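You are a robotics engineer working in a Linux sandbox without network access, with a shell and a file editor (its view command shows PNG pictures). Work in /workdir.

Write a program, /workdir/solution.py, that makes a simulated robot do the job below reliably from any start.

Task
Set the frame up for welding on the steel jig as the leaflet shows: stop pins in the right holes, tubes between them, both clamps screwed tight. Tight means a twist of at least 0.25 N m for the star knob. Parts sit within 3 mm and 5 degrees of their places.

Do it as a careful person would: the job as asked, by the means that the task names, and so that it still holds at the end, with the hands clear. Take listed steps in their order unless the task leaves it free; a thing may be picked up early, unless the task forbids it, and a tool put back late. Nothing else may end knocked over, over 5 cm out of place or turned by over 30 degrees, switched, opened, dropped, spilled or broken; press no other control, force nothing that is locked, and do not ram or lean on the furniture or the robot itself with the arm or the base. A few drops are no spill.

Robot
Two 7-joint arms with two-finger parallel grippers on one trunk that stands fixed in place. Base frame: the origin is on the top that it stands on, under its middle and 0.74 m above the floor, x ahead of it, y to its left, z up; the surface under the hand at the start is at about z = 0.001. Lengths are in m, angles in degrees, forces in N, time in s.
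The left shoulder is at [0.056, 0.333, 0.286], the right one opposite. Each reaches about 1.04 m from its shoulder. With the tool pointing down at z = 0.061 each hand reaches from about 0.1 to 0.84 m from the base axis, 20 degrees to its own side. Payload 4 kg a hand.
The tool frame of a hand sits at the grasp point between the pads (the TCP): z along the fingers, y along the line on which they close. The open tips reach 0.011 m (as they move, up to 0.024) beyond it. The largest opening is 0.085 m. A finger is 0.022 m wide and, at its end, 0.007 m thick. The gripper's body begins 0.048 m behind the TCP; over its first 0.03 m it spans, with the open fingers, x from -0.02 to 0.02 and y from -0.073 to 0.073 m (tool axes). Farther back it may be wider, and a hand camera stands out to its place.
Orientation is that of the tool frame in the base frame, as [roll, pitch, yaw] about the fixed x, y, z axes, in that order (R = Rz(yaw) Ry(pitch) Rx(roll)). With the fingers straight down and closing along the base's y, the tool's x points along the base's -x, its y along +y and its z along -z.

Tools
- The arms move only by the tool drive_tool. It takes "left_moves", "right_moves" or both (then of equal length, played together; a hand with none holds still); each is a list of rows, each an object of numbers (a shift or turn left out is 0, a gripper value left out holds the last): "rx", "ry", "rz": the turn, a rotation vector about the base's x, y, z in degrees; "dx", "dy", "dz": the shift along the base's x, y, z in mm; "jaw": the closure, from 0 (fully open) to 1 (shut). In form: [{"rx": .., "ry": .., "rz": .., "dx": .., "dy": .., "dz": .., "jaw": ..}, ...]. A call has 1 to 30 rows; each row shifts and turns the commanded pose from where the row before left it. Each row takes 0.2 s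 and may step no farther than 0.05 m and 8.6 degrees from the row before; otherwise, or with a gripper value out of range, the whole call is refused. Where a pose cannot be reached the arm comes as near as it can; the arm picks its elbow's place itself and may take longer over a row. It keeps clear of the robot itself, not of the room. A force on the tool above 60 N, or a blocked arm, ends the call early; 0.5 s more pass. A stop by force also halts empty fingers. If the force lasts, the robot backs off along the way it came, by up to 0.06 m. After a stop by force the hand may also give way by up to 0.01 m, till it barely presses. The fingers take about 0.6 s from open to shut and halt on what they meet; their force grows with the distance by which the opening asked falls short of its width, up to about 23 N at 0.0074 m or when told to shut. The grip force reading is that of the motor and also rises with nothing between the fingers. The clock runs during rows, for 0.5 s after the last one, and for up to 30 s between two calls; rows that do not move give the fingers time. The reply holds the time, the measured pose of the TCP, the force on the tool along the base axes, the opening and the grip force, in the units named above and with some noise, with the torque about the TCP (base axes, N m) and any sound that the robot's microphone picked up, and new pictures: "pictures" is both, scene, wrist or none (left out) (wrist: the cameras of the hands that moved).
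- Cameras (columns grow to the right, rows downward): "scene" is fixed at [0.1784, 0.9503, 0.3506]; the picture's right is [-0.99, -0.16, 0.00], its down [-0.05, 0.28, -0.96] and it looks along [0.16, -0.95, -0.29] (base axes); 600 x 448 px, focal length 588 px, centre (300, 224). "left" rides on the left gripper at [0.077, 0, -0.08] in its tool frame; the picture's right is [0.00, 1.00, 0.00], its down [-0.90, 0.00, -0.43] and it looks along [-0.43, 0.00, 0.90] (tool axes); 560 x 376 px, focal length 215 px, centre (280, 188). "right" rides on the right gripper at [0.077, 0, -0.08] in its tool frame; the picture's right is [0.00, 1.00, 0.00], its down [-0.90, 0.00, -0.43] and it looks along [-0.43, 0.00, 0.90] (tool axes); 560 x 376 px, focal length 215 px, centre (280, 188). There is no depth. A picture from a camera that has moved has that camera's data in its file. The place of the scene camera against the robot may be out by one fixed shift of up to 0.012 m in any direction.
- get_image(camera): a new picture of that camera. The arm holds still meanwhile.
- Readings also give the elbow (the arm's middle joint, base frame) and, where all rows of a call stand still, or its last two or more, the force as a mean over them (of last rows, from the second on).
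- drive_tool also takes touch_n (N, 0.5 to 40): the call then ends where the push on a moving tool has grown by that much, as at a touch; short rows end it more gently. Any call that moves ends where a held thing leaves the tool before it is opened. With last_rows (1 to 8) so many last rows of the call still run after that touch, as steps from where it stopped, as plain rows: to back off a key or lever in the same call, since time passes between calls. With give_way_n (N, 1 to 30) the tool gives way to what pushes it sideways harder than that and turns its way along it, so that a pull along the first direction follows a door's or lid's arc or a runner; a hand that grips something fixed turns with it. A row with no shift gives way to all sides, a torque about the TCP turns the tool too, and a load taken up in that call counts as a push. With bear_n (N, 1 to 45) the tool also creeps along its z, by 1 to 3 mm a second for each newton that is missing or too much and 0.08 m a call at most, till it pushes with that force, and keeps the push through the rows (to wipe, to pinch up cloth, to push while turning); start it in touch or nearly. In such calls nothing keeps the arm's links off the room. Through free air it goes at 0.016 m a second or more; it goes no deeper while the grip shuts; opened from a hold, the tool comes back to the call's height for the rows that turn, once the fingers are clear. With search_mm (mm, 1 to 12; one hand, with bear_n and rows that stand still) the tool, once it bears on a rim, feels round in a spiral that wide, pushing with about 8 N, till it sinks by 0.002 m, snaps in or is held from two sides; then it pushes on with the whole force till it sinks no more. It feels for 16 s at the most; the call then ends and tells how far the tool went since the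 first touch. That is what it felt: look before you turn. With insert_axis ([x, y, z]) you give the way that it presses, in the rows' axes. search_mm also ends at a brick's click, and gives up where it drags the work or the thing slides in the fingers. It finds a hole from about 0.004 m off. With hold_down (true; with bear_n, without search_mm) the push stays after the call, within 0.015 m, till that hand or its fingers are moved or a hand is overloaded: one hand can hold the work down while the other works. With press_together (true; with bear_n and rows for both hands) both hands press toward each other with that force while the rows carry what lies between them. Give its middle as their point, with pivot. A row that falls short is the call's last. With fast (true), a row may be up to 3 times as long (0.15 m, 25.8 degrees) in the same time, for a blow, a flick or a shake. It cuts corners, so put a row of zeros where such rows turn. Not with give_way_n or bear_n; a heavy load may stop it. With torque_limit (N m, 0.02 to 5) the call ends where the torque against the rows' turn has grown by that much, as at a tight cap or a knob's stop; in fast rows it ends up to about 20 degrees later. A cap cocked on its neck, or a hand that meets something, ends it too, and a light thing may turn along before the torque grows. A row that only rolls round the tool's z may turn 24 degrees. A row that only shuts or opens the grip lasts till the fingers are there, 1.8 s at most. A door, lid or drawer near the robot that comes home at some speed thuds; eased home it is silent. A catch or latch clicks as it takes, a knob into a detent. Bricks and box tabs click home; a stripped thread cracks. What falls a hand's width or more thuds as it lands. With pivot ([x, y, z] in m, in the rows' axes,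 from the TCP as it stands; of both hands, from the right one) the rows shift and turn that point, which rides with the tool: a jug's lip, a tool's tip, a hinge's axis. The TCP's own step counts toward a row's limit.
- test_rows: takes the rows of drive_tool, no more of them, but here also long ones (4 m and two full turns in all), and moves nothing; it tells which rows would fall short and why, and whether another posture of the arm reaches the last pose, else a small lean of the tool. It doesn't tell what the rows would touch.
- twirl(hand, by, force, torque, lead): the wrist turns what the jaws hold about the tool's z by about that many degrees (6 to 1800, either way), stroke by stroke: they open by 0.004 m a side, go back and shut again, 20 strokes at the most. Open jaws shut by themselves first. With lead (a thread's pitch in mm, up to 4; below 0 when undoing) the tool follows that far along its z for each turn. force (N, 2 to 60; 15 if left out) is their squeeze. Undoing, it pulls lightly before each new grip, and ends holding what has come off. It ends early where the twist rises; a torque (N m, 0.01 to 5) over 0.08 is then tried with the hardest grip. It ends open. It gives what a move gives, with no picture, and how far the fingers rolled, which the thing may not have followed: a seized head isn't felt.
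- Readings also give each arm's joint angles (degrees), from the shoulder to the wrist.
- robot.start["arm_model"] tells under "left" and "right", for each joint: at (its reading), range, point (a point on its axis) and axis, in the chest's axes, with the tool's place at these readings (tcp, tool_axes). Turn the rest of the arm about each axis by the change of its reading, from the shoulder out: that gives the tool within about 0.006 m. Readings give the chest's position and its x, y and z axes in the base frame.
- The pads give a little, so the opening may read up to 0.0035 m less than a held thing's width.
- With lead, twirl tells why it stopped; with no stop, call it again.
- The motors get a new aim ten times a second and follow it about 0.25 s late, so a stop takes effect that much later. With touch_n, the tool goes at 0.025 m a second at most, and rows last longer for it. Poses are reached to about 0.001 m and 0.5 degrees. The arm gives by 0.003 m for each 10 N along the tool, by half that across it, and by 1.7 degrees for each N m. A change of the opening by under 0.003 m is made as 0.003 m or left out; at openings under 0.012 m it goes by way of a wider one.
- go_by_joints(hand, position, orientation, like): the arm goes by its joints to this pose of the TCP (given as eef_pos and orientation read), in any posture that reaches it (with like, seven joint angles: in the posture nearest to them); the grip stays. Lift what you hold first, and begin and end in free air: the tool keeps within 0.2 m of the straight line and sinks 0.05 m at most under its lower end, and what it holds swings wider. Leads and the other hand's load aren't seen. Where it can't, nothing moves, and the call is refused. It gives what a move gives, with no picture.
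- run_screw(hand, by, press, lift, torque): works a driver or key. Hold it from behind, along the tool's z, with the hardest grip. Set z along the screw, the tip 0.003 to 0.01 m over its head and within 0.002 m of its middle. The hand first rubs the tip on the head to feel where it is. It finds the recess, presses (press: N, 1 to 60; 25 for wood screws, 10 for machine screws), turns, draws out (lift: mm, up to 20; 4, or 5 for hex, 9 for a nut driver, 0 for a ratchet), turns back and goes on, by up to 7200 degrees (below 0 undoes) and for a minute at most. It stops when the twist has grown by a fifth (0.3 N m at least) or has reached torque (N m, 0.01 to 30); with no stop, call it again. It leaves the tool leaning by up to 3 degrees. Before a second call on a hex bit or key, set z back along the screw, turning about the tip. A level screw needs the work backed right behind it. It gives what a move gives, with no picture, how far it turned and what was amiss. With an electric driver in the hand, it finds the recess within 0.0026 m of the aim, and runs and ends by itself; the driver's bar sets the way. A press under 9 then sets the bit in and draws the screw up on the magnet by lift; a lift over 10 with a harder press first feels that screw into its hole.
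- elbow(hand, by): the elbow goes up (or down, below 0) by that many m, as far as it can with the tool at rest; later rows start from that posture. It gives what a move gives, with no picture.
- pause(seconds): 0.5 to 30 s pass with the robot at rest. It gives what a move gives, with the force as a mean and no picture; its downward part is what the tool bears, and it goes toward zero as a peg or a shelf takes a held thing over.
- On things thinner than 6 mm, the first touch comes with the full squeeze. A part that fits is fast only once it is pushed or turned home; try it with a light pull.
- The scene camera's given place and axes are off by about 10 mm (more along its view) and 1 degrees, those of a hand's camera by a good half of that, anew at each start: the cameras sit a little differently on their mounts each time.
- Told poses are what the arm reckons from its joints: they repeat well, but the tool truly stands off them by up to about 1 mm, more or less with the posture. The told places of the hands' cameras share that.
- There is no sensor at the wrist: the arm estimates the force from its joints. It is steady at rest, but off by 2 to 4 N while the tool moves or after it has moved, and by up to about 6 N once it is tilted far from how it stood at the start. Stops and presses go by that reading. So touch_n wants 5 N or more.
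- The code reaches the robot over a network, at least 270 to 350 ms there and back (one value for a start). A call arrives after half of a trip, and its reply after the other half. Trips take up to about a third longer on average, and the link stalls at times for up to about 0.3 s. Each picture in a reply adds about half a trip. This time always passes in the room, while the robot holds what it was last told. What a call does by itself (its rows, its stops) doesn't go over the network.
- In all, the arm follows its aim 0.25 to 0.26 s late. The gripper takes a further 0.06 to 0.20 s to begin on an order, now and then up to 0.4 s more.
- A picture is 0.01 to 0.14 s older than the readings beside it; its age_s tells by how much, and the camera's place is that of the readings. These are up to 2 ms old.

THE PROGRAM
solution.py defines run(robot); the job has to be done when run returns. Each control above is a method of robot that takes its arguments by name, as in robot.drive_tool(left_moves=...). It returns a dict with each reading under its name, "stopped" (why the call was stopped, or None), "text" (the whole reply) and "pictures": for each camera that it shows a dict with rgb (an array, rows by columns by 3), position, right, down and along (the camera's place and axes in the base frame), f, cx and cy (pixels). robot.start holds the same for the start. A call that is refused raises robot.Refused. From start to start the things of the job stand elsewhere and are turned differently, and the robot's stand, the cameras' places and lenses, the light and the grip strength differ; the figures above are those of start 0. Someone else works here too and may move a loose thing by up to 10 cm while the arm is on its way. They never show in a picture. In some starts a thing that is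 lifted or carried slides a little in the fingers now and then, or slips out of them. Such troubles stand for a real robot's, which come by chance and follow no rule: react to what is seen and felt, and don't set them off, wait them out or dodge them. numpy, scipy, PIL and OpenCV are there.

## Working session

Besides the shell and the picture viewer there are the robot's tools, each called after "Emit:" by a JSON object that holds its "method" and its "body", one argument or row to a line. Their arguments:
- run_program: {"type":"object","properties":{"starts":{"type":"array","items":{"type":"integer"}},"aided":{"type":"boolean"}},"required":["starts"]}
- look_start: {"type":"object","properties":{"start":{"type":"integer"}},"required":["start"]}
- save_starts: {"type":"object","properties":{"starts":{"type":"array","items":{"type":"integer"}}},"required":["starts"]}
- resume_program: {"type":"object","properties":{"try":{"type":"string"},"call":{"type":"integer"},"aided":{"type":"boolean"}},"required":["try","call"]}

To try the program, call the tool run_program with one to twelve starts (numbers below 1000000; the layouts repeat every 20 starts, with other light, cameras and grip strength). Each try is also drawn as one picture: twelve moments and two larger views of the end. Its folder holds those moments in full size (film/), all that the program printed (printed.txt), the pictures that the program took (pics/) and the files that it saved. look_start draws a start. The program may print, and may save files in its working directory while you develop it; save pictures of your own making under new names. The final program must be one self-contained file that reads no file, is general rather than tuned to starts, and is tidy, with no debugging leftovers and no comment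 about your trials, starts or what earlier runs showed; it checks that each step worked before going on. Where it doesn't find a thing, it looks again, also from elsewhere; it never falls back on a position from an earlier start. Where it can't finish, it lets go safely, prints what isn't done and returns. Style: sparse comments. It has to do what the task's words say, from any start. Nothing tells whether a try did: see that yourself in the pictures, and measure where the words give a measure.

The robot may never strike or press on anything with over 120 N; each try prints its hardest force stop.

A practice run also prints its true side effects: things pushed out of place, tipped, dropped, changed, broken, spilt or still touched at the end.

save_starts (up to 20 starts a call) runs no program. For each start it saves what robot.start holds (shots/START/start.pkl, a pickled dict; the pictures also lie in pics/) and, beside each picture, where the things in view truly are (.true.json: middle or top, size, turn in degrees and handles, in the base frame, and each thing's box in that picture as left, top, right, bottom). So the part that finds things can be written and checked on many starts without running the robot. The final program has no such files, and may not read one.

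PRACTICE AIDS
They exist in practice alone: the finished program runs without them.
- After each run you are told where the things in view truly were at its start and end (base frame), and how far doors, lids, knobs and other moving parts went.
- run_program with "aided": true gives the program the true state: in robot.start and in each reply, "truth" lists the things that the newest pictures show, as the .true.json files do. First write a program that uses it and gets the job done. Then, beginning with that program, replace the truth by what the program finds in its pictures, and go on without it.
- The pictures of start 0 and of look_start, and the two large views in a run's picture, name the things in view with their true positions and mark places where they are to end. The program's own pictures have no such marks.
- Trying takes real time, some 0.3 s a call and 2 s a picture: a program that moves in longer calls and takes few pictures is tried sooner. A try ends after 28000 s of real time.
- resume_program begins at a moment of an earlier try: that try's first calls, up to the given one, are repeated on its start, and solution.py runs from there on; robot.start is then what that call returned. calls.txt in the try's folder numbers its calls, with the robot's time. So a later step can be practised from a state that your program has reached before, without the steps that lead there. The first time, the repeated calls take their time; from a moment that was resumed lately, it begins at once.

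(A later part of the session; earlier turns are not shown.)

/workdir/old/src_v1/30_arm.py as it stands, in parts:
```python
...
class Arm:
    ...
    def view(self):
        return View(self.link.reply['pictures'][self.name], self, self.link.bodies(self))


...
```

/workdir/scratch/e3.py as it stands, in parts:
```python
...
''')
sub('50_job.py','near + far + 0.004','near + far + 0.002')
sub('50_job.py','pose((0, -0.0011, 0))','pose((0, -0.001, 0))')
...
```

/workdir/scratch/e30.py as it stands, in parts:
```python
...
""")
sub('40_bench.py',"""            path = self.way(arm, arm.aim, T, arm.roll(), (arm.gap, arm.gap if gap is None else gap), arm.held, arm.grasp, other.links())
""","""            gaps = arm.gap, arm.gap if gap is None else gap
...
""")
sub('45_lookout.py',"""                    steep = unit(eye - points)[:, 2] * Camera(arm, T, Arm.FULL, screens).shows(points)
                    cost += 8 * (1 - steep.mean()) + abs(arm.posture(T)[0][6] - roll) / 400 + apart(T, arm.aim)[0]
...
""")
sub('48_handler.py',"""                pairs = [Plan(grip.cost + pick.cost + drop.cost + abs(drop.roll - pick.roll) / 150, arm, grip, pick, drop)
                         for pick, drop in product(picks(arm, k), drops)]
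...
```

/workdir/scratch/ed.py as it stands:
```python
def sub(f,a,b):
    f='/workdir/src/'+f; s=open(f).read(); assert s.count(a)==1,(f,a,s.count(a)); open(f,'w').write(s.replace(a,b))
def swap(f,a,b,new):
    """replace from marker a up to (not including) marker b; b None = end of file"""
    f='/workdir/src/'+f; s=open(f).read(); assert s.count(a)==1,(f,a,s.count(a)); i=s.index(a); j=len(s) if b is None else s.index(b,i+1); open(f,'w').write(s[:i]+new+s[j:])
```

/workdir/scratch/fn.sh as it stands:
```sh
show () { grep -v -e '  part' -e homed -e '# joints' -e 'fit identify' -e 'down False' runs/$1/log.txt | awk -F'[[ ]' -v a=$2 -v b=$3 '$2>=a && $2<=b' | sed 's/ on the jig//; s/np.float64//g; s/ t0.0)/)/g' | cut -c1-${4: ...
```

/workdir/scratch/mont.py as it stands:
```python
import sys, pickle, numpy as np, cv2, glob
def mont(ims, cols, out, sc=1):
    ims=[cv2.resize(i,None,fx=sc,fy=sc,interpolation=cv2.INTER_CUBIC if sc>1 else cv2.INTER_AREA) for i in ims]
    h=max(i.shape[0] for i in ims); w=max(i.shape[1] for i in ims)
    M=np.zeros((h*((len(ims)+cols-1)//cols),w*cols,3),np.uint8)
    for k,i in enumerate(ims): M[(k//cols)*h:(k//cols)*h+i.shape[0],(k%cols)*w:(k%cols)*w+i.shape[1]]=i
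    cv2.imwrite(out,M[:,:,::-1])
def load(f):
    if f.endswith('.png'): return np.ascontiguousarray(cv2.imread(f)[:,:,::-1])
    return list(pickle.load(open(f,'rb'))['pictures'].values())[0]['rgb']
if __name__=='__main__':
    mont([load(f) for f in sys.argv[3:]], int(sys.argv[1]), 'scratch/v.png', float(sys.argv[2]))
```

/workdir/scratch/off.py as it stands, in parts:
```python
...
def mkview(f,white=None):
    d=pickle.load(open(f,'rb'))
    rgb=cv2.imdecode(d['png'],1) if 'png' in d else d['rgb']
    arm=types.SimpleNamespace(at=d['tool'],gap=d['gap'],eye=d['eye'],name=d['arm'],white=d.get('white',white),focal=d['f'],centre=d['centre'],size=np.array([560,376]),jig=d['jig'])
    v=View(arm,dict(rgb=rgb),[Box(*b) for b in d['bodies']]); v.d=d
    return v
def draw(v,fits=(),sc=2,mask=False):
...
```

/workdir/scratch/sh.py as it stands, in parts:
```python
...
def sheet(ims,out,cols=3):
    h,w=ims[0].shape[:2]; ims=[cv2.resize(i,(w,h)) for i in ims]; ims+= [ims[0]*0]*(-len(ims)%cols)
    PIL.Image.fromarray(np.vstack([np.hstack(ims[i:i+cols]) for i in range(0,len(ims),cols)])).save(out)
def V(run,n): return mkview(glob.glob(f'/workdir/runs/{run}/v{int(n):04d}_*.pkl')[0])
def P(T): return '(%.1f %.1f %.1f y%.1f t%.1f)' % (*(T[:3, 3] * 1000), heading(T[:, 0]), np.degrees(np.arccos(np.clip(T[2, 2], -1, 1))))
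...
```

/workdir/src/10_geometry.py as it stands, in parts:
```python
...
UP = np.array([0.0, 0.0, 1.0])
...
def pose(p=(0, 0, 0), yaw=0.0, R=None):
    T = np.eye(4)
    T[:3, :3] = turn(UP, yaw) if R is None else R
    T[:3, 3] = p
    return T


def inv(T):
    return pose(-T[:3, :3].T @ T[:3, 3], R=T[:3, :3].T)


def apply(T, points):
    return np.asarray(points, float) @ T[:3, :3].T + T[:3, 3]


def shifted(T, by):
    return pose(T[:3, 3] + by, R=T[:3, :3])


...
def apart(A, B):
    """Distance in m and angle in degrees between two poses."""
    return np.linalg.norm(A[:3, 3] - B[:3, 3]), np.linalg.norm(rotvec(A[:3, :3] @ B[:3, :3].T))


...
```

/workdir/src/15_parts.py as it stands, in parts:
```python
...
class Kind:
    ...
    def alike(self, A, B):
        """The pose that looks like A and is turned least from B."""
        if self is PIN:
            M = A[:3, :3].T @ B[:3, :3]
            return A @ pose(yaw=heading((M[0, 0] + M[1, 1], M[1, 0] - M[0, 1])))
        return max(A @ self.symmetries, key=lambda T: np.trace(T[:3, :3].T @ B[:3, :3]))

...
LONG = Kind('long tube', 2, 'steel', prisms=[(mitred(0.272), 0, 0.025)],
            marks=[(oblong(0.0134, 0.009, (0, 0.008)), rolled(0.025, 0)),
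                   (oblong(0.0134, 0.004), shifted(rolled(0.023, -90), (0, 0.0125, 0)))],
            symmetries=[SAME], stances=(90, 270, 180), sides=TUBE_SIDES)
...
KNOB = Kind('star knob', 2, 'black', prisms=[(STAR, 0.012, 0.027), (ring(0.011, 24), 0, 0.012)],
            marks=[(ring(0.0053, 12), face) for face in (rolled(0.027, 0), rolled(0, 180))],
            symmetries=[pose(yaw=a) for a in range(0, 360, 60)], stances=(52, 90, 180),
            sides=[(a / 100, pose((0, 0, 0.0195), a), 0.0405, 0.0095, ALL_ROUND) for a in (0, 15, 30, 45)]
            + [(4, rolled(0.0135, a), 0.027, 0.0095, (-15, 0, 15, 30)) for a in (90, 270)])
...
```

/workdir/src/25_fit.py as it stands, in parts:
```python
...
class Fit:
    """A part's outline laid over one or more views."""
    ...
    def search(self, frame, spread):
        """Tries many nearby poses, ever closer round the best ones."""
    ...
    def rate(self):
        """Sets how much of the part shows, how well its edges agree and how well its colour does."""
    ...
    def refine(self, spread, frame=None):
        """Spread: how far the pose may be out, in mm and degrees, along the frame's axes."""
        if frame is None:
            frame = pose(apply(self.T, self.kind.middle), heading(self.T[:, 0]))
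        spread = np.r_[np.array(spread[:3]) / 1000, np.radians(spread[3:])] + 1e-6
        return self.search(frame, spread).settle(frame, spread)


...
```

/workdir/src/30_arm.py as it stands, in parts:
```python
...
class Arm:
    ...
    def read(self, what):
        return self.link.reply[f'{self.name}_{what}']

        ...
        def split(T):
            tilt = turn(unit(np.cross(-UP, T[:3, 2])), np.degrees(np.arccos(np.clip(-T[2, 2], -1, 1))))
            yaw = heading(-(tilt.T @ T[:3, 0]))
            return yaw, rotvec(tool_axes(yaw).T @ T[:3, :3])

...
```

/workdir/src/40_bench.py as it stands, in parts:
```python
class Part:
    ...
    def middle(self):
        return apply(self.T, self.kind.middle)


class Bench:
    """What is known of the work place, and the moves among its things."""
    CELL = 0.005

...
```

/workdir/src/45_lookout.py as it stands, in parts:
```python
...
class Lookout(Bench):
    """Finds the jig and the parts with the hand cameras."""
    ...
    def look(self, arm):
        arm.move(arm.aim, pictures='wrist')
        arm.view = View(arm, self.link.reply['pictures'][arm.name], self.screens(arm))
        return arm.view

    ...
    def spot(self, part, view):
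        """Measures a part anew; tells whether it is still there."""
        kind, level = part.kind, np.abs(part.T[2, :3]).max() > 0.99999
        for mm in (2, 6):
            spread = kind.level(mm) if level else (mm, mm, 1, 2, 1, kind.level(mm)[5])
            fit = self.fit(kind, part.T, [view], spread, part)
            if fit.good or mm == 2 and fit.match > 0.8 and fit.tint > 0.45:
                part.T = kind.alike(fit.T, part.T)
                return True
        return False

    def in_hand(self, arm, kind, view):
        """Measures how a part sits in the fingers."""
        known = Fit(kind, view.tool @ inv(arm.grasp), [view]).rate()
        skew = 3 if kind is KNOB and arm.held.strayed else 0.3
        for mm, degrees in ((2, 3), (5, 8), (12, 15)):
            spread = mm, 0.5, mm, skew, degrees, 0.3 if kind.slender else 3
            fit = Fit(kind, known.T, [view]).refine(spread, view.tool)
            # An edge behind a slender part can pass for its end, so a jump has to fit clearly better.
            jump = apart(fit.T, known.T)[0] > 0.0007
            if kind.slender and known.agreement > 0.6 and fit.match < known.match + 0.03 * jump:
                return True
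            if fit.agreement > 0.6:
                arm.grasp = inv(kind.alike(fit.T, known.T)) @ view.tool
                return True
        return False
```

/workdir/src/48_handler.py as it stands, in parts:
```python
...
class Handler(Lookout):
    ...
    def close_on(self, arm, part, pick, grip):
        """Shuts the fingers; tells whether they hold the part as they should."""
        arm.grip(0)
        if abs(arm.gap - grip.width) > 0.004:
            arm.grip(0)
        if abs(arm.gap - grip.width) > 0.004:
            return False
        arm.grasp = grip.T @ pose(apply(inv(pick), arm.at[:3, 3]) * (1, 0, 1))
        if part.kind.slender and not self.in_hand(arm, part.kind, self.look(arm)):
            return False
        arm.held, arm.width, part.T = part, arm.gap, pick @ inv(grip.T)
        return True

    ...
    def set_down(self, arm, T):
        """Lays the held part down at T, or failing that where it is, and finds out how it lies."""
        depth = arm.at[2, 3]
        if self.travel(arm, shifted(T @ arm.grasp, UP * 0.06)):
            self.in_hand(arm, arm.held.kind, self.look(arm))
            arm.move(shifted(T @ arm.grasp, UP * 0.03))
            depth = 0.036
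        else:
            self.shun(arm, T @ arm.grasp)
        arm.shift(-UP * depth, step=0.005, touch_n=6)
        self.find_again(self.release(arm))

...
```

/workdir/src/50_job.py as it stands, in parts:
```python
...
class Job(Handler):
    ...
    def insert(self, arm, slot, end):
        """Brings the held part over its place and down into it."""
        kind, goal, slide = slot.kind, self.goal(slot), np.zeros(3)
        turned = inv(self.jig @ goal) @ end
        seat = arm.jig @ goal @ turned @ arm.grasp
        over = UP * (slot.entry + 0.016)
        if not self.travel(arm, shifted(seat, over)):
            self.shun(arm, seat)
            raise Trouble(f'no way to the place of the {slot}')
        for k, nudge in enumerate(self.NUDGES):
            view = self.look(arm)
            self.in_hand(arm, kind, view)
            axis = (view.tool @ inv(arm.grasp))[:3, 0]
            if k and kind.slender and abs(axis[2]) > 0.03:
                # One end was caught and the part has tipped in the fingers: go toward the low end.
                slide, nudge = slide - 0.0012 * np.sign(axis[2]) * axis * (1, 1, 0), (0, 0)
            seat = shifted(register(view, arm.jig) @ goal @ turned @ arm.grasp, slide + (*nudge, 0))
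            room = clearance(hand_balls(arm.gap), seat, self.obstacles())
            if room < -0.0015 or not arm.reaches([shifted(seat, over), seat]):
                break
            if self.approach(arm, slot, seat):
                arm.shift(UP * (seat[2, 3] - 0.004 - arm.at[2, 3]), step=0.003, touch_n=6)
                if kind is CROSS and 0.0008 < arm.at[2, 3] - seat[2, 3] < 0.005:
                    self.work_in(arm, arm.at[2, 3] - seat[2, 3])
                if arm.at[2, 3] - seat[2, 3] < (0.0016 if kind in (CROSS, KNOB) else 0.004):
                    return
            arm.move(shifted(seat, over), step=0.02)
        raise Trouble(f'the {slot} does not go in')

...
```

```bash
cd /workdir && grep -E "^ *(26[7-9]|27[0-2]|28[6-9]|29[01]|29[89]|30[0-3])\b" runs/022_start141/calls.txt | cut -c1-260; grep -c "SHUN pick" runs/02[012]_start*/log.txt | grep -v ":0" | tr '\n' ' '; cat scratch/sh.py
```

```text
267 491.4 s drive_tool
268 492.2 s test_rows
269 493.7 s drive_tool
270 495.7 s drive_tool
271 496.8 s drive_tool
272 497.9 s drive_tool
286 540.8 s drive_tool
287 541.6 s test_rows
288 543.2 s drive_tool
289 545.6 s drive_tool
290 546.8 s drive_tool
291 547.9 s drive_tool
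298 570.4 s drive_tool
299 571.1 s test_rows
300 572.6 s drive_tool
301 574.9 s drive_tool
302 576.0 s drive_tool
303 577.1 s drive_tool
runs/020_start20/log.txt:3 runs/020_start24/log.txt:1 runs/020_start26/log.txt:1 runs/020_start37/log.txt:1 runs/021_start19/log.txt:2 runs/021_start6/log.txt:3 runs/022_start141/log.txt:3 runs/022_start242/log.txt:2 runs/022_start343/log.txt:2 runs/022_start40/log.txt:2 runs/022_start545/log.txt:4 runs/022_start747/log.txt:3 runs/022_start848/log.txt:2 runs/022_start949/log.txt:1 import sys,glob; sys.path.insert(0,'/workdir/scratch')
from off import *
import PIL.Image
def sheet(ims,out,cols=3):
    h,w=ims[0].shape[:2]; ims=[cv2.resize(i,(w,h)) for i in ims]; ims+= [ims[0]*0]*(-len(ims)%cols)
    PIL.Image.fromarray(np.vstack([np.hstack(ims[i:i+cols]) for i in range(0,len(ims),cols)])).save(out)
def V(run,n): return mkview(glob.glob(f'/workdir/runs/{run}/v{int(n):04d}_*.pkl')[0])
def P(T): return '(%.1f %.1f %.1f y%.1f t%.1f)' % (*(T[:3, 3] * 1000), heading(T[:, 0]), np.degrees(np.arccos(np.clip(T[2, 2], -1, 1))))
if __name__=='__main__':
    ims=[]
    for a in sys.argv[1:]:
        run,ns=a.split(':')
        for n in ns.split(','):
            im=draw(V(run,n),sc=1); cv2.putText(im,f'{run} {n}',(5,15),0,.5,(255,255,0)); ims.append(im)
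    sheet(ims,'/workdir/scratch/sh.png',3 if len(ims)>4 else 2)
```

```bash
cd /workdir && for f in runs/02[012]_start*/log.txt; do grep -B1 -A1 "SHUN pick" $f | grep -v '^--' | paste - - - | sed "s/np.float64//g; s/ t180.0//g; s/ t0.0//g; s/   */ /g; s/\[[0-9]* [0-9]*s\]//2g" | sed "s|^|$(echo $f | cut -c6-18) |" | cut -c1-230; done
```

```text
020_start20/l [398 758s] fit spot short tube (426.2 -349.7 -0.0 y3.2) sh1.00 m1.00 ag1.00 ti0.91 err[-0.8 -0.7 -0.5] yaw3.0 tilt0	 SHUN pick right (426.2 -349.7 26.5 y3.2)	 pick False gap 0.0367 [0.8, -0.9, 1.5]
020_start20/l [408 772s] fit spot short tube (437.2 -317.4 -0.0 y3.1) sh1.00 m0.32 ag0.16 ti0.08 err[-53.8 -28.4 -0.5] yaw3.0 tilt0	 SHUN pick right (429.9 -349.5 26.0 y3.2 t165.0)	 view seek right [ 0.523 -0.35 0.296] [ -2 17 2 1
020_start20/l [478 897s] fit spot clamp bar (214.5 -249.5 -0.0 y108.0) sh1.00 m0.49 ag0.41 ti0.77 err[ 27.5 -83.5 -0.5] yaw108.0 tilt0	 SHUN pick left (211.7 -245.0 25.6 y-71.9 t165.0)	 view seek left [ 0.214 -0.208 0.296] [ 58 24
020_start24/l [432 762s] fit spot star knob (388.3 52.1 84.7 y114.9) sh1.00 m0.77 ag0.56 ti0.90 err[ 2.3 -0.9 -0.8] yaw-67.0 tilt11	 SHUN pick right (388.5 52.9 117.0 y-7.8)	 view seek right [0.408 0.054 0.297] [ 79 25 23 101 10 4
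020_start26/l [408 744s] in hand False (-0.6 0.0 1.6 y-0.0) jig (0.0 0.0 0.0 y0.0)	 SHUN pick right (283.4 127.3 61.5 y0.1)	 pick False gap 0.0372 [0.9, 0.4, 0.2]
020_start37/l [340 596s] fit spot cross tube (451.0 -452.2 -0.0 y1.0) sh1.00 m0.98 ag0.87 ti0.95 err[ 0. -0.2 -0.5] yaw-89.0 tilt0	 SHUN pick right (451.0 -452.2 26.5 y1.0)	 pick False gap 0.032 [1.4, 0.9, 0.2]
021_start19/l [624 1393s] fit spot star knob (409.9 95.7 41.7 y40.0 t51.0) sh0.50 m0.95 ag0.94 ti0.75 err[ 0.8 -0.6 -1.8] yaw41.0 tilt50	 SHUN pick left (402.9 83.8 70.0 y-92.0 t162.6)	 pick False gap 0.0523 [2.0, -0.2, -0.6]
021_start19/l [637 1427s] fit spot star knob (410.4 94.5 40.2 y43.2 t49.7) sh0.88 m0.88 ag0.82 ti0.91 err[ 0.6 -1.4 -3.1] yaw41.0 tilt50	 SHUN pick right (402.6 83.0 64.7 y86.4 t158.3)	 pick False gap 0.0523 [-0.4, 1.1, -0.7]
021_start6/lo [126 298s] fit spot stop pin (331.0 -83.9 45.6 y-175.5 t90.0) sh1.00 m0.94 ag0.86 ti0.84 err[ 1.3 -0.9 -1.4] yaw-176.0 tilt91	 SHUN pick left (328.3 -49.1 60.5 y-85.5 t135.0)	 pick False gap 0.0319 [-1.9, 2.0, 1.3]
021_start6/lo [138 335s] fit spot stop pin (330.6 -83.5 45.6 y-175.4 t90.0) sh1.00 m0.97 ag0.97 ti0.86 err[ 0.9 -0.5 -1.4] yaw-176.0 tilt91	 SHUN pick right (327.8 -48.7 60.5 y-85.4 t135.0)	 pick False gap 0.0316 [-0.7, -0.5, 0.1]
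021_start6/lo [147 353s] fit spot stop pin (330.6 -84.8 45.6 y-175.4 t90.0) sh0.50 m0.80 ag0.80 ti0.97 err[ 0.9 -1.8 -1.4] yaw-176.0 tilt91	 SHUN pick right (327.8 -48.7 60.5 y94.6 t135.0)	 # joints right [ 23. 16. 0. 113. -23. 56
022_start141/ [267 491s] fit spot long tube (389.1 -124.4 -0.0 y1.1) sh1.00 m0.91 ag0.77 ti0.95 	 SHUN pick left (389.1 -124.4 26.5 y1.1)	 pick False gap 0.0363 [0.8, -2.1, 1.1]
022_start141/ [286 541s] fit spot long tube (424.2 -157.2 -0.0 y2.0) sh1.00 m0.90 ag0.74 ti0.91 	 SHUN pick left (444.2 -156.5 26.5 y2.0)	 pick False gap 0.0317 [0.1, -1.1, -0.4]
022_start141/ [298 570s] fit spot long tube (424.4 -157.4 -0.0 y2.1) sh1.00 m1.00 ag1.00 ti0.94 	 SHUN pick right (424.4 -157.4 26.5 y2.1)	 pick False gap 0.0323 [0.7, 1.4, 0.4]
022_start242/ [265 486s] fit spot long tube (385.6 141.6 0.0 y-176.5) sh1.00 m1.00 ag1.00 ti0.95 	 SHUN pick right (385.6 141.6 26.5 y3.5)	 pick False gap 0.0368 [-2.1, 0.8, -2.1]
022_start242/ [277 513s] fit spot long tube (377.7 122.5 0.0 y-176.5) sh1.00 m0.49 ag0.24 ti0.70 	 SHUN pick left (385.6 141.6 26.5 y3.5)	 view seek left [0.349 0.121 0.298] [ 81 12 24 120 20 50 -101]
022_start343/ [355 650s] fit spot cross tube (461.9 -445.0 0.0 y165.7) sh1.00 m1.00 ag1.00 ti0.97 	 SHUN pick right (461.9 -445.0 26.5 y-14.3)	 pick False gap 0.0367 [-0.1, 0.2, -0.2]
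022_start343/ [363 662s] fit spot cross tube (484.3 -431.0 0.0 y164.9) sh0.67 m0.57 ag0.28 ti0.50 	 SHUN pick right (470.7 -447.2 28.1 y-14.3 t150.0)	 view seek right [ 0.544 -0.494 0.297] [-21 22 -5 94 2 64 -15]
022_start40/l [439 772s] fit spot star knob (311.1 433.7 0.0 y25.9) sh1.00 m0.88 ag0.83 ti0.58 	 SHUN pick left (311.1 433.7 32.3 y25.9)	 pick False gap 0.0524 [-0.3, -0.2, -1.3]
022_start40/l [449 786s] fit spot star knob (311.4 407.8 0.0 y23.8) sh1.00 m0.03 ag0.01 ti0.00 	 SHUN pick left (311.1 433.7 32.3 y-34.1)	 # joints left [-49. 9. -0. 126. -22. 55. 124.] [-48.9, 8.6, 0.4, 125.8, -23.1, 54.8, 124.3]
022_start545/ [229 417s] fit spot long tube (340.8 323.3 0.0 y-177.7) sh1.00 m1.00 ag1.00 ti0.96 	 SHUN pick left (340.8 323.3 26.5 y2.3)	 pick False gap 0.0372 [-0.6, -0.3, 0.7]
022_start545/ [234 423s] plan long tube (340.8 323.3 0.0 y-177.7) ('right', 'pick', '(340.8 323.3 26.5 y-177.7)', 'drop', '(456.0 104.1 61.5 y89.9)', 'gap', 0.032, 'cost', (4.8), 'G', array([ 0. , -0. , 0.027]))	 SHUN pick right (
022_start545/ [237 428s] fit spot long tube (319.3 332.8 0.0 y-177.8) sh1.00 m0.44 ag0.22 ti0.71 	 SHUN pick left (400.8 325.7 26.5 y2.3)	 view seek left [0.437 0.324 0.297] [ -3 6 -4 120 1 54 -2]
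022_start545/ [330 625s] fit spot short tube (416.1 -256.5 0.0 y-2.3) sh1.00 m0.81 ag0.58 ti0.95 	 SHUN pick right (415.0 -256.2 26.5 y-1.7)	 # joints right [ 11. 16. 0. 104. 0. 60. -11.] [10.1, 16.2, -0.6, 104.2, 0.2, 59.7, -10.5
022_start747/ [236 422s] in hand False (-0.4 0.0 26.6 y180.0) jig (0.1 0.1 0.0 y-0.0)	 SHUN pick left (400.0 146.2 26.5 y-3.5)	 pick False gap 0.0372 [0.5, -0.7, 1.4]
022_start747/ [244 442s] fit spot long tube (413.3 146.5 0.0 y176.9) sh1.00 m0.53 ag0.27 ti0.64 	 SHUN pick right (400.0 146.2 26.5 y-3.5)	 view seek right [0.363 0.124 0.297] [ 48 26 -24 103 35 42 -62]
022_start747/ [379 700s] fit spot clamp bar (224.0 -56.5 0.0 y92.9) sh1.00 m1.00 ag1.00 ti0.96 	 SHUN pick right (224.0 -56.5 26.3 y92.9)	 pick False gap 0.04 [-0.6, 0.3, 0.1]
022_start848/ [371 772s] fit spot long tube (277.9 -223.4 -0.0 y168.5) sh1.00 m0.32 ag0.16 ti0.71 	 SHUN pick right (301.4 -209.9 26.5 y-12.4)	 view seek right [ 0.397 -0.21 0.297] [ 27 4 2 122 0 54 -25]
022_start848/ [513 1085s] fit spot cross tube (491.0 -374.2 22.5 y62.1 t123.7) sh0.67 m0.49 ag0.25 ti0.68 	 SHUN pick right (459.2 -334.3 37.5 y-120.0 t142.1)	 # drive_tool ['hardest press of base, trunk or arm so far: 58 N']
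022_start949/ [255 439s] fit spot long tube (346.6 -67.1 0.0 y-175.5) sh1.00 m1.00 ag1.00 ti0.93 	 SHUN pick right (346.6 -67.1 26.5 y4.5)	 pick False gap 0.0368 [-0.1, -0.1, -0.6]
```

```bash
cd /workdir && python3 - <<'E'
import re,glob,numpy as np
# first in_hand after closing on slender parts: how far it deviated from the spot fit
for f in sorted(glob.glob('runs/02[012]_start*/log.txt')):
    L=open(f).read().split('\n'); spot=None; fits=[]
    for i,l in enumerate(L):
        m=re.search(r"fit spot ([a-z ]+) \(([-\d.]+) ([-\d.]+) ([-\d.]+) y([-\d.]+) t([-\d.]+)\) (.*)",l)
        if m: spot=m; fits=[]
        m=re.search(r"in hand True \(([-\d.]+) ([-\d.]+) ([-\d.]+) y([-\d.]+) t([-\d.]+)\)",l)
        if m: fits.append(np.array([float(x) for x in m.groups()]))
        m=re.search(r"plan ([a-z ]+) \(.*",l)
        if 'INSPECT' in l and spot and spot[1] in('long tube','short tube') and len(fits)>=2:
            g=re.search(r"\('(\w+) ?', '\(([-\d.]+) ([-\d.]+)",l)
            if g and abs(float(g[2]))>1.3: print(f[5:18],l[:5],spot[1],'placed',g[2],g[3],'grasps',[tuple(x[[0,2,4]]) for x in fits].__repr__().replace('np.float64',''))
            spot=None
E
```

```text
020_start24/l [332  short tube placed 2.2 0.2 grasps [((0.6), (0.7), (0.2)), ((0.6), (0.7), (0.2))]
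020_start26/l [319  long tube placed 1.6 -0.5 grasps [((4.5), (26.1), (164.9)), ((4.5), (26.1), (164.9))]
020_start34/l [341  short tube placed 1.6 -0.2 grasps [((-0.2), (26.0), (179.5)), ((-0.2), (26.2), (179.6))]
021_start1/lo [462  short tube placed 1.9 0.2 grasps [((0.1), (25.8), (179.9)), ((0.1), (25.8), (179.9))]
021_start19/l [449  short tube placed -1.4 -0.0 grasps [((0.0), (26.6), (180.0)), ((-0.1), (27.1), (179.7))]
021_start25/l [289  long tube placed 1.5 -1.6 grasps [((0.7), (25.3), (179.7)), ((0.7), (25.3), (179.7))]
021_start6/lo [676  short tube placed 1.8 -0.8 grasps [((-0.4), (25.8), (179.7)), ((-0.6), (26.0), (179.6))]
021_start9/lo [348  short tube placed -1.8 0.0 grasps [((0.2), (1.1), (0.3)), ((0.2), (1.1), (0.3))]
021_start9/lo [374  short tube placed 1.4 0.3 grasps [((0.0), (25.9), (179.9)), ((-0.1), (25.9), (179.9))]
022_start141/ [264  long tube placed 1.9 -0.7 grasps [((2.9), (24.4), (179.5)), ((2.9), (24.4), (179.5))]
022_start141/ [385  short tube placed 1.7 0.9 grasps [((-0.6), (26.6), (179.8)), ((-0.6), (26.6), (179.8))]
022_start545/ [324  short tube placed -1.7 0.4 grasps [((0.6), (25.8), (179.9)), ((0.1), (26.0), (179.8))]
022_start646/ [374  short tube placed 1.8 -1.4 grasps [((-0.3), (26.2), (179.9)), ((-0.3), (26.2), (179.8))]
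022_start848/ [463  short tube placed 1.9 -0.0 grasps [((0.3), (26.0), (179.6)), ((0.3), (26.0), (179.6))]
```

```bash
cd /workdir && cat scratch/off.py | head -70; ls runs/022_start141/ | grep -E "v02(4|5|6)"
```

```text
import pickle,glob,sys,time,types
sys.path.insert(0,'/workdir'); sys.path.insert(0,'/workdir/scratch')
import importlib.util
exec("".join(open(f).read() for f in sorted(glob.glob("/workdir/src/[0-9]*.py"))))
from mont import mont
np.set_printoptions(precision=3,suppress=True,linewidth=200)
K={k.name:k for k in KINDS}
def mkview(f,white=None):
    d=pickle.load(open(f,'rb'))
    rgb=cv2.imdecode(d['png'],1) if 'png' in d else d['rgb']
    arm=types.SimpleNamespace(at=d['tool'],gap=d['gap'],eye=d['eye'],name=d['arm'],white=d.get('white',white),focal=d['f'],centre=d['centre'],size=np.array([560,376]),jig=d['jig'])
    v=View(arm,dict(rgb=rgb),[Box(*b) for b in d['bodies']]); v.d=d
    return v
def draw(v,fits=(),sc=2,mask=False):
    im=cv2.resize((255*(v.raw/255)**.8).astype(np.uint8),None,fx=sc,fy=sc,interpolation=cv2.INTER_CUBIC)
    if mask:
        uv=np.dstack(np.meshgrid(np.arange(0,560,4.),np.arange(0,376,4.)))
        for u,w in uv[~v.shows(v.onto(uv,0.0))]: cv2.circle(im,(int(u*sc),int(w*sc)),1,(255,0,255),-1)
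    for f,c in fits:
        E,_=f.visible(v)
        for u,w in f.pixels(v,f.T,E[:,:3]): cv2.circle(im,(int(round(((u+.5)*sc-.5)*4)),int(round(((w+.5)*sc-.5)*4))),4,c,-1,cv2.LINE_AA,2)
    return im
import json
def truth_of(s):
    th={}
    for f in glob.glob(f'/workdir/shots/{s%20}/pics/*.true.json'):
        for t in json.load(open(f))['things']: th[tuple(t['centre'])]=t
    return list(th.values())
def world(v):
    """A Job as it stood when the view was taken."""
    j=Job.__new__(Job); d=v.d
    class Fake:
        Refused=Exception; start=pickle.load(open('/workdir/shots/0/start.pkl','rb'))
    Job.__init__(j,Fake); j.jig=d['wjig']; j.rack=d['rack'] and Box(*d['rack']); j.leaflet=(-.22,.22)
    j.parts=[Part(K[n],T,False) for n,T,h in d['parts'] if not h]
    return j
def zoom(im,v,p,sc,w=210):
    u,x=(v.project(np.array(p))*sc).astype(int); im=np.pad(im,((w,w),(w,w),(0,0))); u=np.clip(u,0,im.shape[1]-2*w); x=np.clip(x,0,im.shape[0]-2*w)
    return im[x:x+2*w,u:u+2*w].copy()
v0241_place.pkl
v0244_pick.pkl
v0249_close_on.pkl
v0252_insert.pkl
v0264_place.pkl
v0267_pick.pkl
```

```bash
cd /workdir && cat > scratch/t22.py <<'E'
import sys; sys.path.insert(0,'/workdir/scratch')
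from sh import *
v=V('022_start141',249); v0=V('022_start141',244)
T=pose((.395,.3299,0),179.8)
k=Fit(LONG,T,[v]).rate(); print('known',k.match,k.agreement,k.shown)
f=Fit(LONG,T,[v]).refine((2,.5,2,.3,3,.3),v.tool); print(P(f.T),f.match,f.agreement)
k0=Fit(LONG,T,[v0]).rate()
sheet([draw(v,[(k,(255,0,0)),(f,(0,0,255))],2),draw(v0,[(k0,(255,0,0))],2)],'scratch/sh.png',1)
E
python3 scratch/t22.py
```

```text
known 0.6273148148148149 0.4642984330484331 0.6
(397.2 329.3 1.9 y179.8 t0.5) 0.9301075268817205 0.856720430107527
```

View /workdir/scratch/sh.png

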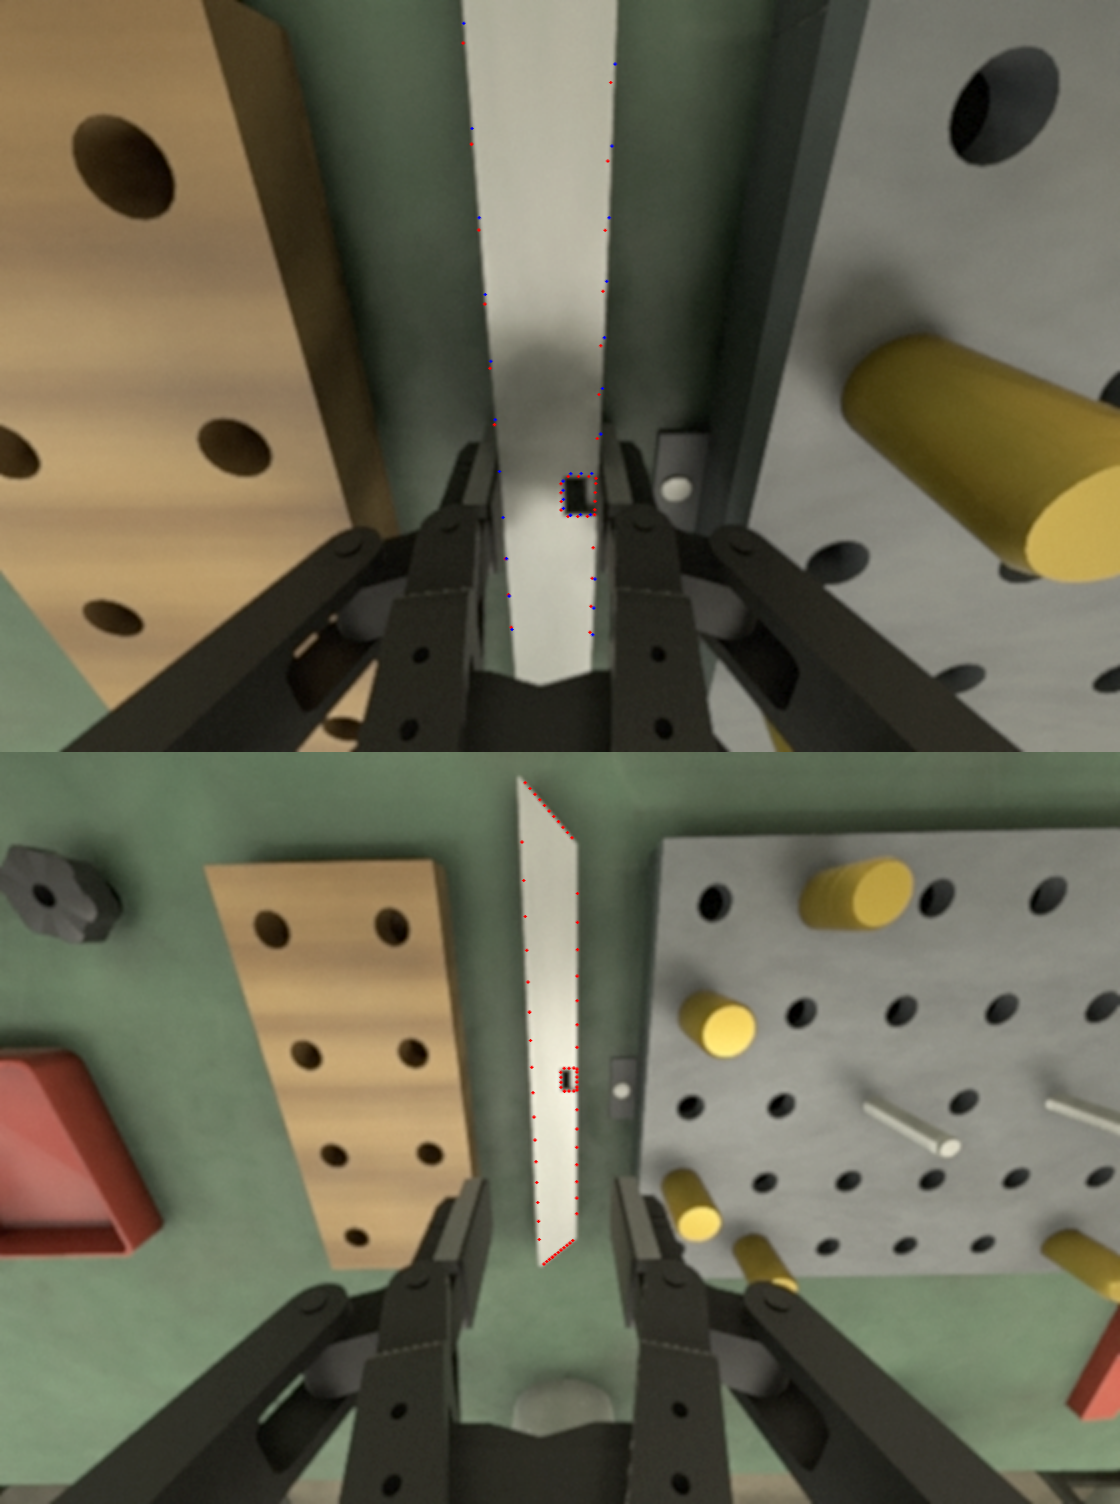

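```bash
cd /workdir && cat > scratch/t23.py <<'E'
import re,glob,numpy as np
from collections import defaultdict
R=defaultdict(list)
num=r"\(([-\d.]+) ([-\d.]+) ([-\d.]+) y([-\d.]+) t([-\d.]+)\)"
for f in sorted(glob.glob('runs/02[0-9]_start*/log.txt')):
    spot=None
    for l in open(f):
        m=re.search(r"fit spot ([a-z ]+) "+num,l)
        if m: spot=(m[1],np.array([float(x) for x in m.groups()[1:]])); fits=[]; hands=[]
        m=re.search(r"plan .*'G', array\(\[([^\]]*)\]",l)
        if m: G=np.array([float(x) for x in m[1].split(',')])*1000
        if not spot: continue
        m=re.search(r"fit in_hand ([a-z ]+) "+num,l)
        if m and not hands: fits.append(np.array([float(x) for x in m.groups()[1:]]))
        m=re.search(r"in hand True "+num,l)
        if m: hands.append(np.array([float(x) for x in m.groups()]))
        g=re.search(r"INSPECT \[\('(\w+) ?', '"+num,l)
        if g:
            if spot[0] not in('stop pin','star knob') and len(hands)>=2 and fits and spot[1][4]<.1 and g[1][:4]==spot[0][:4]:
                d=fits[-1][:3]-spot[1][:3]; a=np.radians(spot[1][3]); along=d[0]*np.cos(a)+d[1]*np.sin(a)
                R[spot[0]].append((along,d[2],float(g[2]),np.linalg.norm(hands[-1][:3]-hands[0][:3]),f[5:18]))
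            spot=None
for k,v in R.items():
    a=np.array([x[:4] for x in v]); print(k,len(a),'mean',a.mean(0).round(2),'sd',a.std(0).round(2),'corr(along,placed)',np.corrcoef(a[:,0],a[:,2])[0,1].round(2),'corr(dz,|along|)',np.corrcoef(a[:,1],abs(a[:,0]))[0,1].round(2))
    print('   ',[tuple(np.round(x[:4],1).tolist())+(x[4],) for x in v if abs(x[0])>1.3 or abs(x[1])>1.3 or x[3]>1.2])
E
python3 scratch/t23.py
```

```text
long tube 65 mean [-0.01  0.74  0.14  0.32] sd [0.92 0.47 0.59 0.49] corr(along,placed) -0.56 corr(dz,|along|) 0.69
    [(1.7, 1.4, 0.3, 0.0, '020_start24/l'), (-1.2, 1.4, 1.0, 0.5, '020_start24/l'), (1.4, 1.7, -0.0, 1.1, '020_start25/l'), (1.4, 1.1, -1.2, 0.0, '020_start26/l'), (-1.5, 0.4, 1.6, 0.0, '020_start26/l'), (-1.3, 1.1, -0.1, 0.6, '020_start28/l'), (0.7, 0.5, -0.1, 1.7, '020_start37/l'), (-1.4, 1.0, -0.4, 0.0, '021_start1/lo'), (1.8, 1.9, -0.7, 1.3, '021_start1/lo'), (-1.4, 1.4, 1.5, 0.0, '021_start25/l'), (2.1, 1.9, -0.6, 1.5, '021_start25/l'), (-0.7, 1.5, -0.1, 0.4, '021_start25/l'), (-1.4, 0.6, 0.4, 0.6, '021_start6/lo'), (-0.8, 0.8, 0.7, 2.8, '022_start1151'), (-2.2, 1.9, 1.9, 0.0, '022_start141/'), (-1.4, 0.4, 1.1, 0.3, '022_start646/')]
short tube 63 mean [0.06 6.01 0.18 0.28] sd [ 0.29 10.44  0.94  0.41] corr(along,placed) 0.26 corr(dz,|along|) -0.11
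    [(0.0, 25.5, 0.0, 0.0, '020_start19/l'), (0.1, 0.3, 0.1, 1.4, '020_start20/l'), (-0.1, 25.4, -0.2, 0.0, '020_start23/l'), (0.1, 25.7, 2.2, 0.0, '020_start24/l'), (-0.4, 25.8, 0.3, 0.0, '020_start25/l'), (-0.1, 25.6, -0.4, 0.0, '020_start26/l'), (0.2, 25.7, 0.2, 0.0, '020_start34/l'), (0.1, 0.4, -0.7, 2.4, '021_start37/l'), (0.0, 25.5, -0.7, 0.4, '021_start37/l'), (-0.2, 25.4, -1.8, 0.0, '021_start9/lo'), (-0.1, 24.9, -0.3, 0.0, '022_start1050'), (0.1, 25.3, -0.5, 0.1, '022_start343/'), (0.1, 25.5, -0.1, 1.3, '022_start444/'), (0.2, 25.4, -0.0, 0.3, '022_start747/'), (0.3, 26.4, 1.0, 0.0, '022_start848/'), (-0.5, 25.5, -1.2, 0.4, '022_start949/')]
cross tube 32 mean [0.05 0.27 0.33 0.4 ] sd [0.3  0.34 0.53 0.67] corr(along,placed) -0.23 corr(dz,|along|) 0.01
    [(-0.1, 0.1, 0.2, 4.0, '020_start37/l')]
clamp bar 64 mean [-0.73 -0.38  0.38  0.41] sd [7.12 0.31 0.49 1.01] corr(along,placed) 0.16 corr(dz,|along|) -0.05
    [(-0.0, -0.6, 0.4, 2.9, '020_start22/l'), (0.1, -0.8, 1.1, 6.4, '020_start24/l'), (1.5, 0.2, 0.3, 0.0, '020_start26/l'), (-0.0, -0.2, 0.8, 3.3, '020_start37/l'), (-57.2, -0.5, -0.2, 0.0, '021_start37/l'), (1.1, -0.8, 0.4, 1.2, '022_start1050'), (-0.0, -0.4, -0.5, 1.3, '022_start1151'), (0.0, -0.3, -1.1, 2.5, '022_start343/'), (0.6, -0.2, 1.3, 1.9, '022_start40/l')]
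```

```bash
cd /workdir && python3 - <<'E'
import sys; sys.path.insert(0,'/workdir/scratch')
from ed import *
swap('45_lookout.py',"    def in_hand(self, arm, kind, view):",None,'''    def in_hand(self, arm, part, view):
        """Measures how a part sits in the fingers."""
        kind = part.kind
        known = Fit(kind, view.tool @ inv(arm.grasp), [view]).rate()
        skew = 3 if kind is KNOB and part.strayed else 0.3
        for mm, degrees in ((2, 3), (5, 8), (12, 15)):
            spread = mm, 0.5, mm, skew, degrees, 0.3 if kind.slender else 3
            fit = Fit(kind, known.T, [view]).refine(spread, view.tool)
            # An edge behind a slender part can pass for its end, so a jump has to fit clearly better.
            jump = apart(fit.T, known.T)[0] > 0.0007
            if kind.slender and known.agreement > 0.6 and fit.match < known.match + 0.03 * jump:
                return True
            if fit.agreement > 0.6:
                risen = (apply(fit.T, kind.middle) - apply(known.T, kind.middle))[2]
                if kind is LONG and part.level and 0 < risen < 0.003:
                    # Glare makes a tube look wider, and so nearer, than it is.
                    fit = Fit(kind, shifted(fit.T, -UP * risen), [view]).refine((1.5, 0.2, 0, 0, 0, 0.1))
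                arm.grasp = inv(kind.alike(fit.T, known.T)) @ view.tool
                return True
        return False
''')
sub('45_lookout.py',"""        kind, level = part.kind, np.abs(part.T[2, :3]).max() > 0.99999
        for mm in (2, 6):
            spread = kind.level(mm) if level else""","""        kind = part.kind
        for mm in (2, 6):
            spread = kind.level(mm) if part.level else""")
sub('40_bench.py',"""        return apply(self.T, self.kind.middle)
""","""        return apply(self.T, self.kind.middle)

    @property
    def level(self):
        return np.abs(self.T[2, :3]).max() > 0.99999
""")
sub('48_handler.py',"self.in_hand(arm, part.kind, self.look(arm))","self.in_hand(arm, part, self.look(arm))")
sub('48_handler.py',"self.in_hand(arm, arm.held.kind, self.look(arm))","self.in_hand(arm, arm.held, self.look(arm))")
sub('50_job.py',"self.in_hand(arm, kind, view)","self.in_hand(arm, arm.held, view)")
E
cat > scratch/t24.py <<'E'
import sys,re; sys.path.insert(0,'/workdir/scratch')
from sh import *
from multiprocessing import Pool
num=r"\(([-\d.]+) ([-\d.]+) ([-\d.]+) y([-\d.]+) t([-\d.]+)\)"
def one(run):
    out=[]
    fs=sorted(glob.glob(f'/workdir/runs/{run}/v*.pkl')); log=open(f'/workdir/runs/{run}/log.txt').read()
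    for a,b,c in zip(fs,fs[1:],fs[2:]):
        if 'close_on' in a and 'insert' in b and 'place' in c.split('/')[-1]:
            vb=mkview(b)
            if vb.d['held']!='long tube': continue
            va,vc=mkview(a),mkview(c)
            T0=[T for n,T,h in vb.d['parts'] if h][0]
            n=int(c.split('/v')[-1][:4]); g=None
            for m in re.finditer(r"\[(\d+) \d+s\] INSPECT \[\('long ', '"+num,log):
                if int(m[1])>=n: g=m; break
            if not g or int(g[1])>n+12: continue
            arm=types.SimpleNamespace(grasp=va.d['grasp']); part=Part(LONG,T0,False)
            r=[Lookout.in_hand(None,arm,part,va)]; G1=arm.grasp; r.append(Lookout.in_hand(None,arm,part,vb))
            Go=vc.d['grasp']; e=float(g[2])
            d=lambda G:(G@inv(Go))[0,3]*1000
            out.append((run,n,e,e+d(arm.grasp),e+d(va.d['grasp']),e+d(G1),r,part.level,(arm.grasp@inv(va.d['grasp']))[2,3]*1000))
    return out
runs=[f.split('/')[-1] for f in sorted(glob.glob('/workdir/runs/02[0-9]_start*'))]
with Pool(6) as p: R=sum(p.map(one,runs),[])
a=np.array([x[2:6] for x in R]); print(len(a),'sd old,new,spot only,after close',a.std(0),'mean',a.mean(0),'max',abs(a).max(0))
for x in R:
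    if max(map(abs,x[2:4]))>1.1 or not all(x[6]) or not x[7]: print(x[:2],np.round(x[2:6],1),x[6:8],round(x[8],1))
E
nproc; python3 scratch/t24.py
```

```text
2
65 sd old,new,spot only,after close [0.586 0.407 0.431 0.394] mean [0.142 0.125 0.058 0.098] max [1.9   1.056 1.117 1.056]
('020_start26', 296) [-1.2  0.2  0.2  0.1] ([True, True], np.True_) -0.0
('020_start26', 319) [ 1.6  0.8 -0.1  0.8] ([True, True], np.True_) -0.0
('021_start25', 289) [1.5 0.1 0.1 0.1] ([True, True], np.True_) 0.0
('022_start141', 264) [ 1.9  0.1 -0.3  0.1] ([True, True], np.True_) -0.0
```

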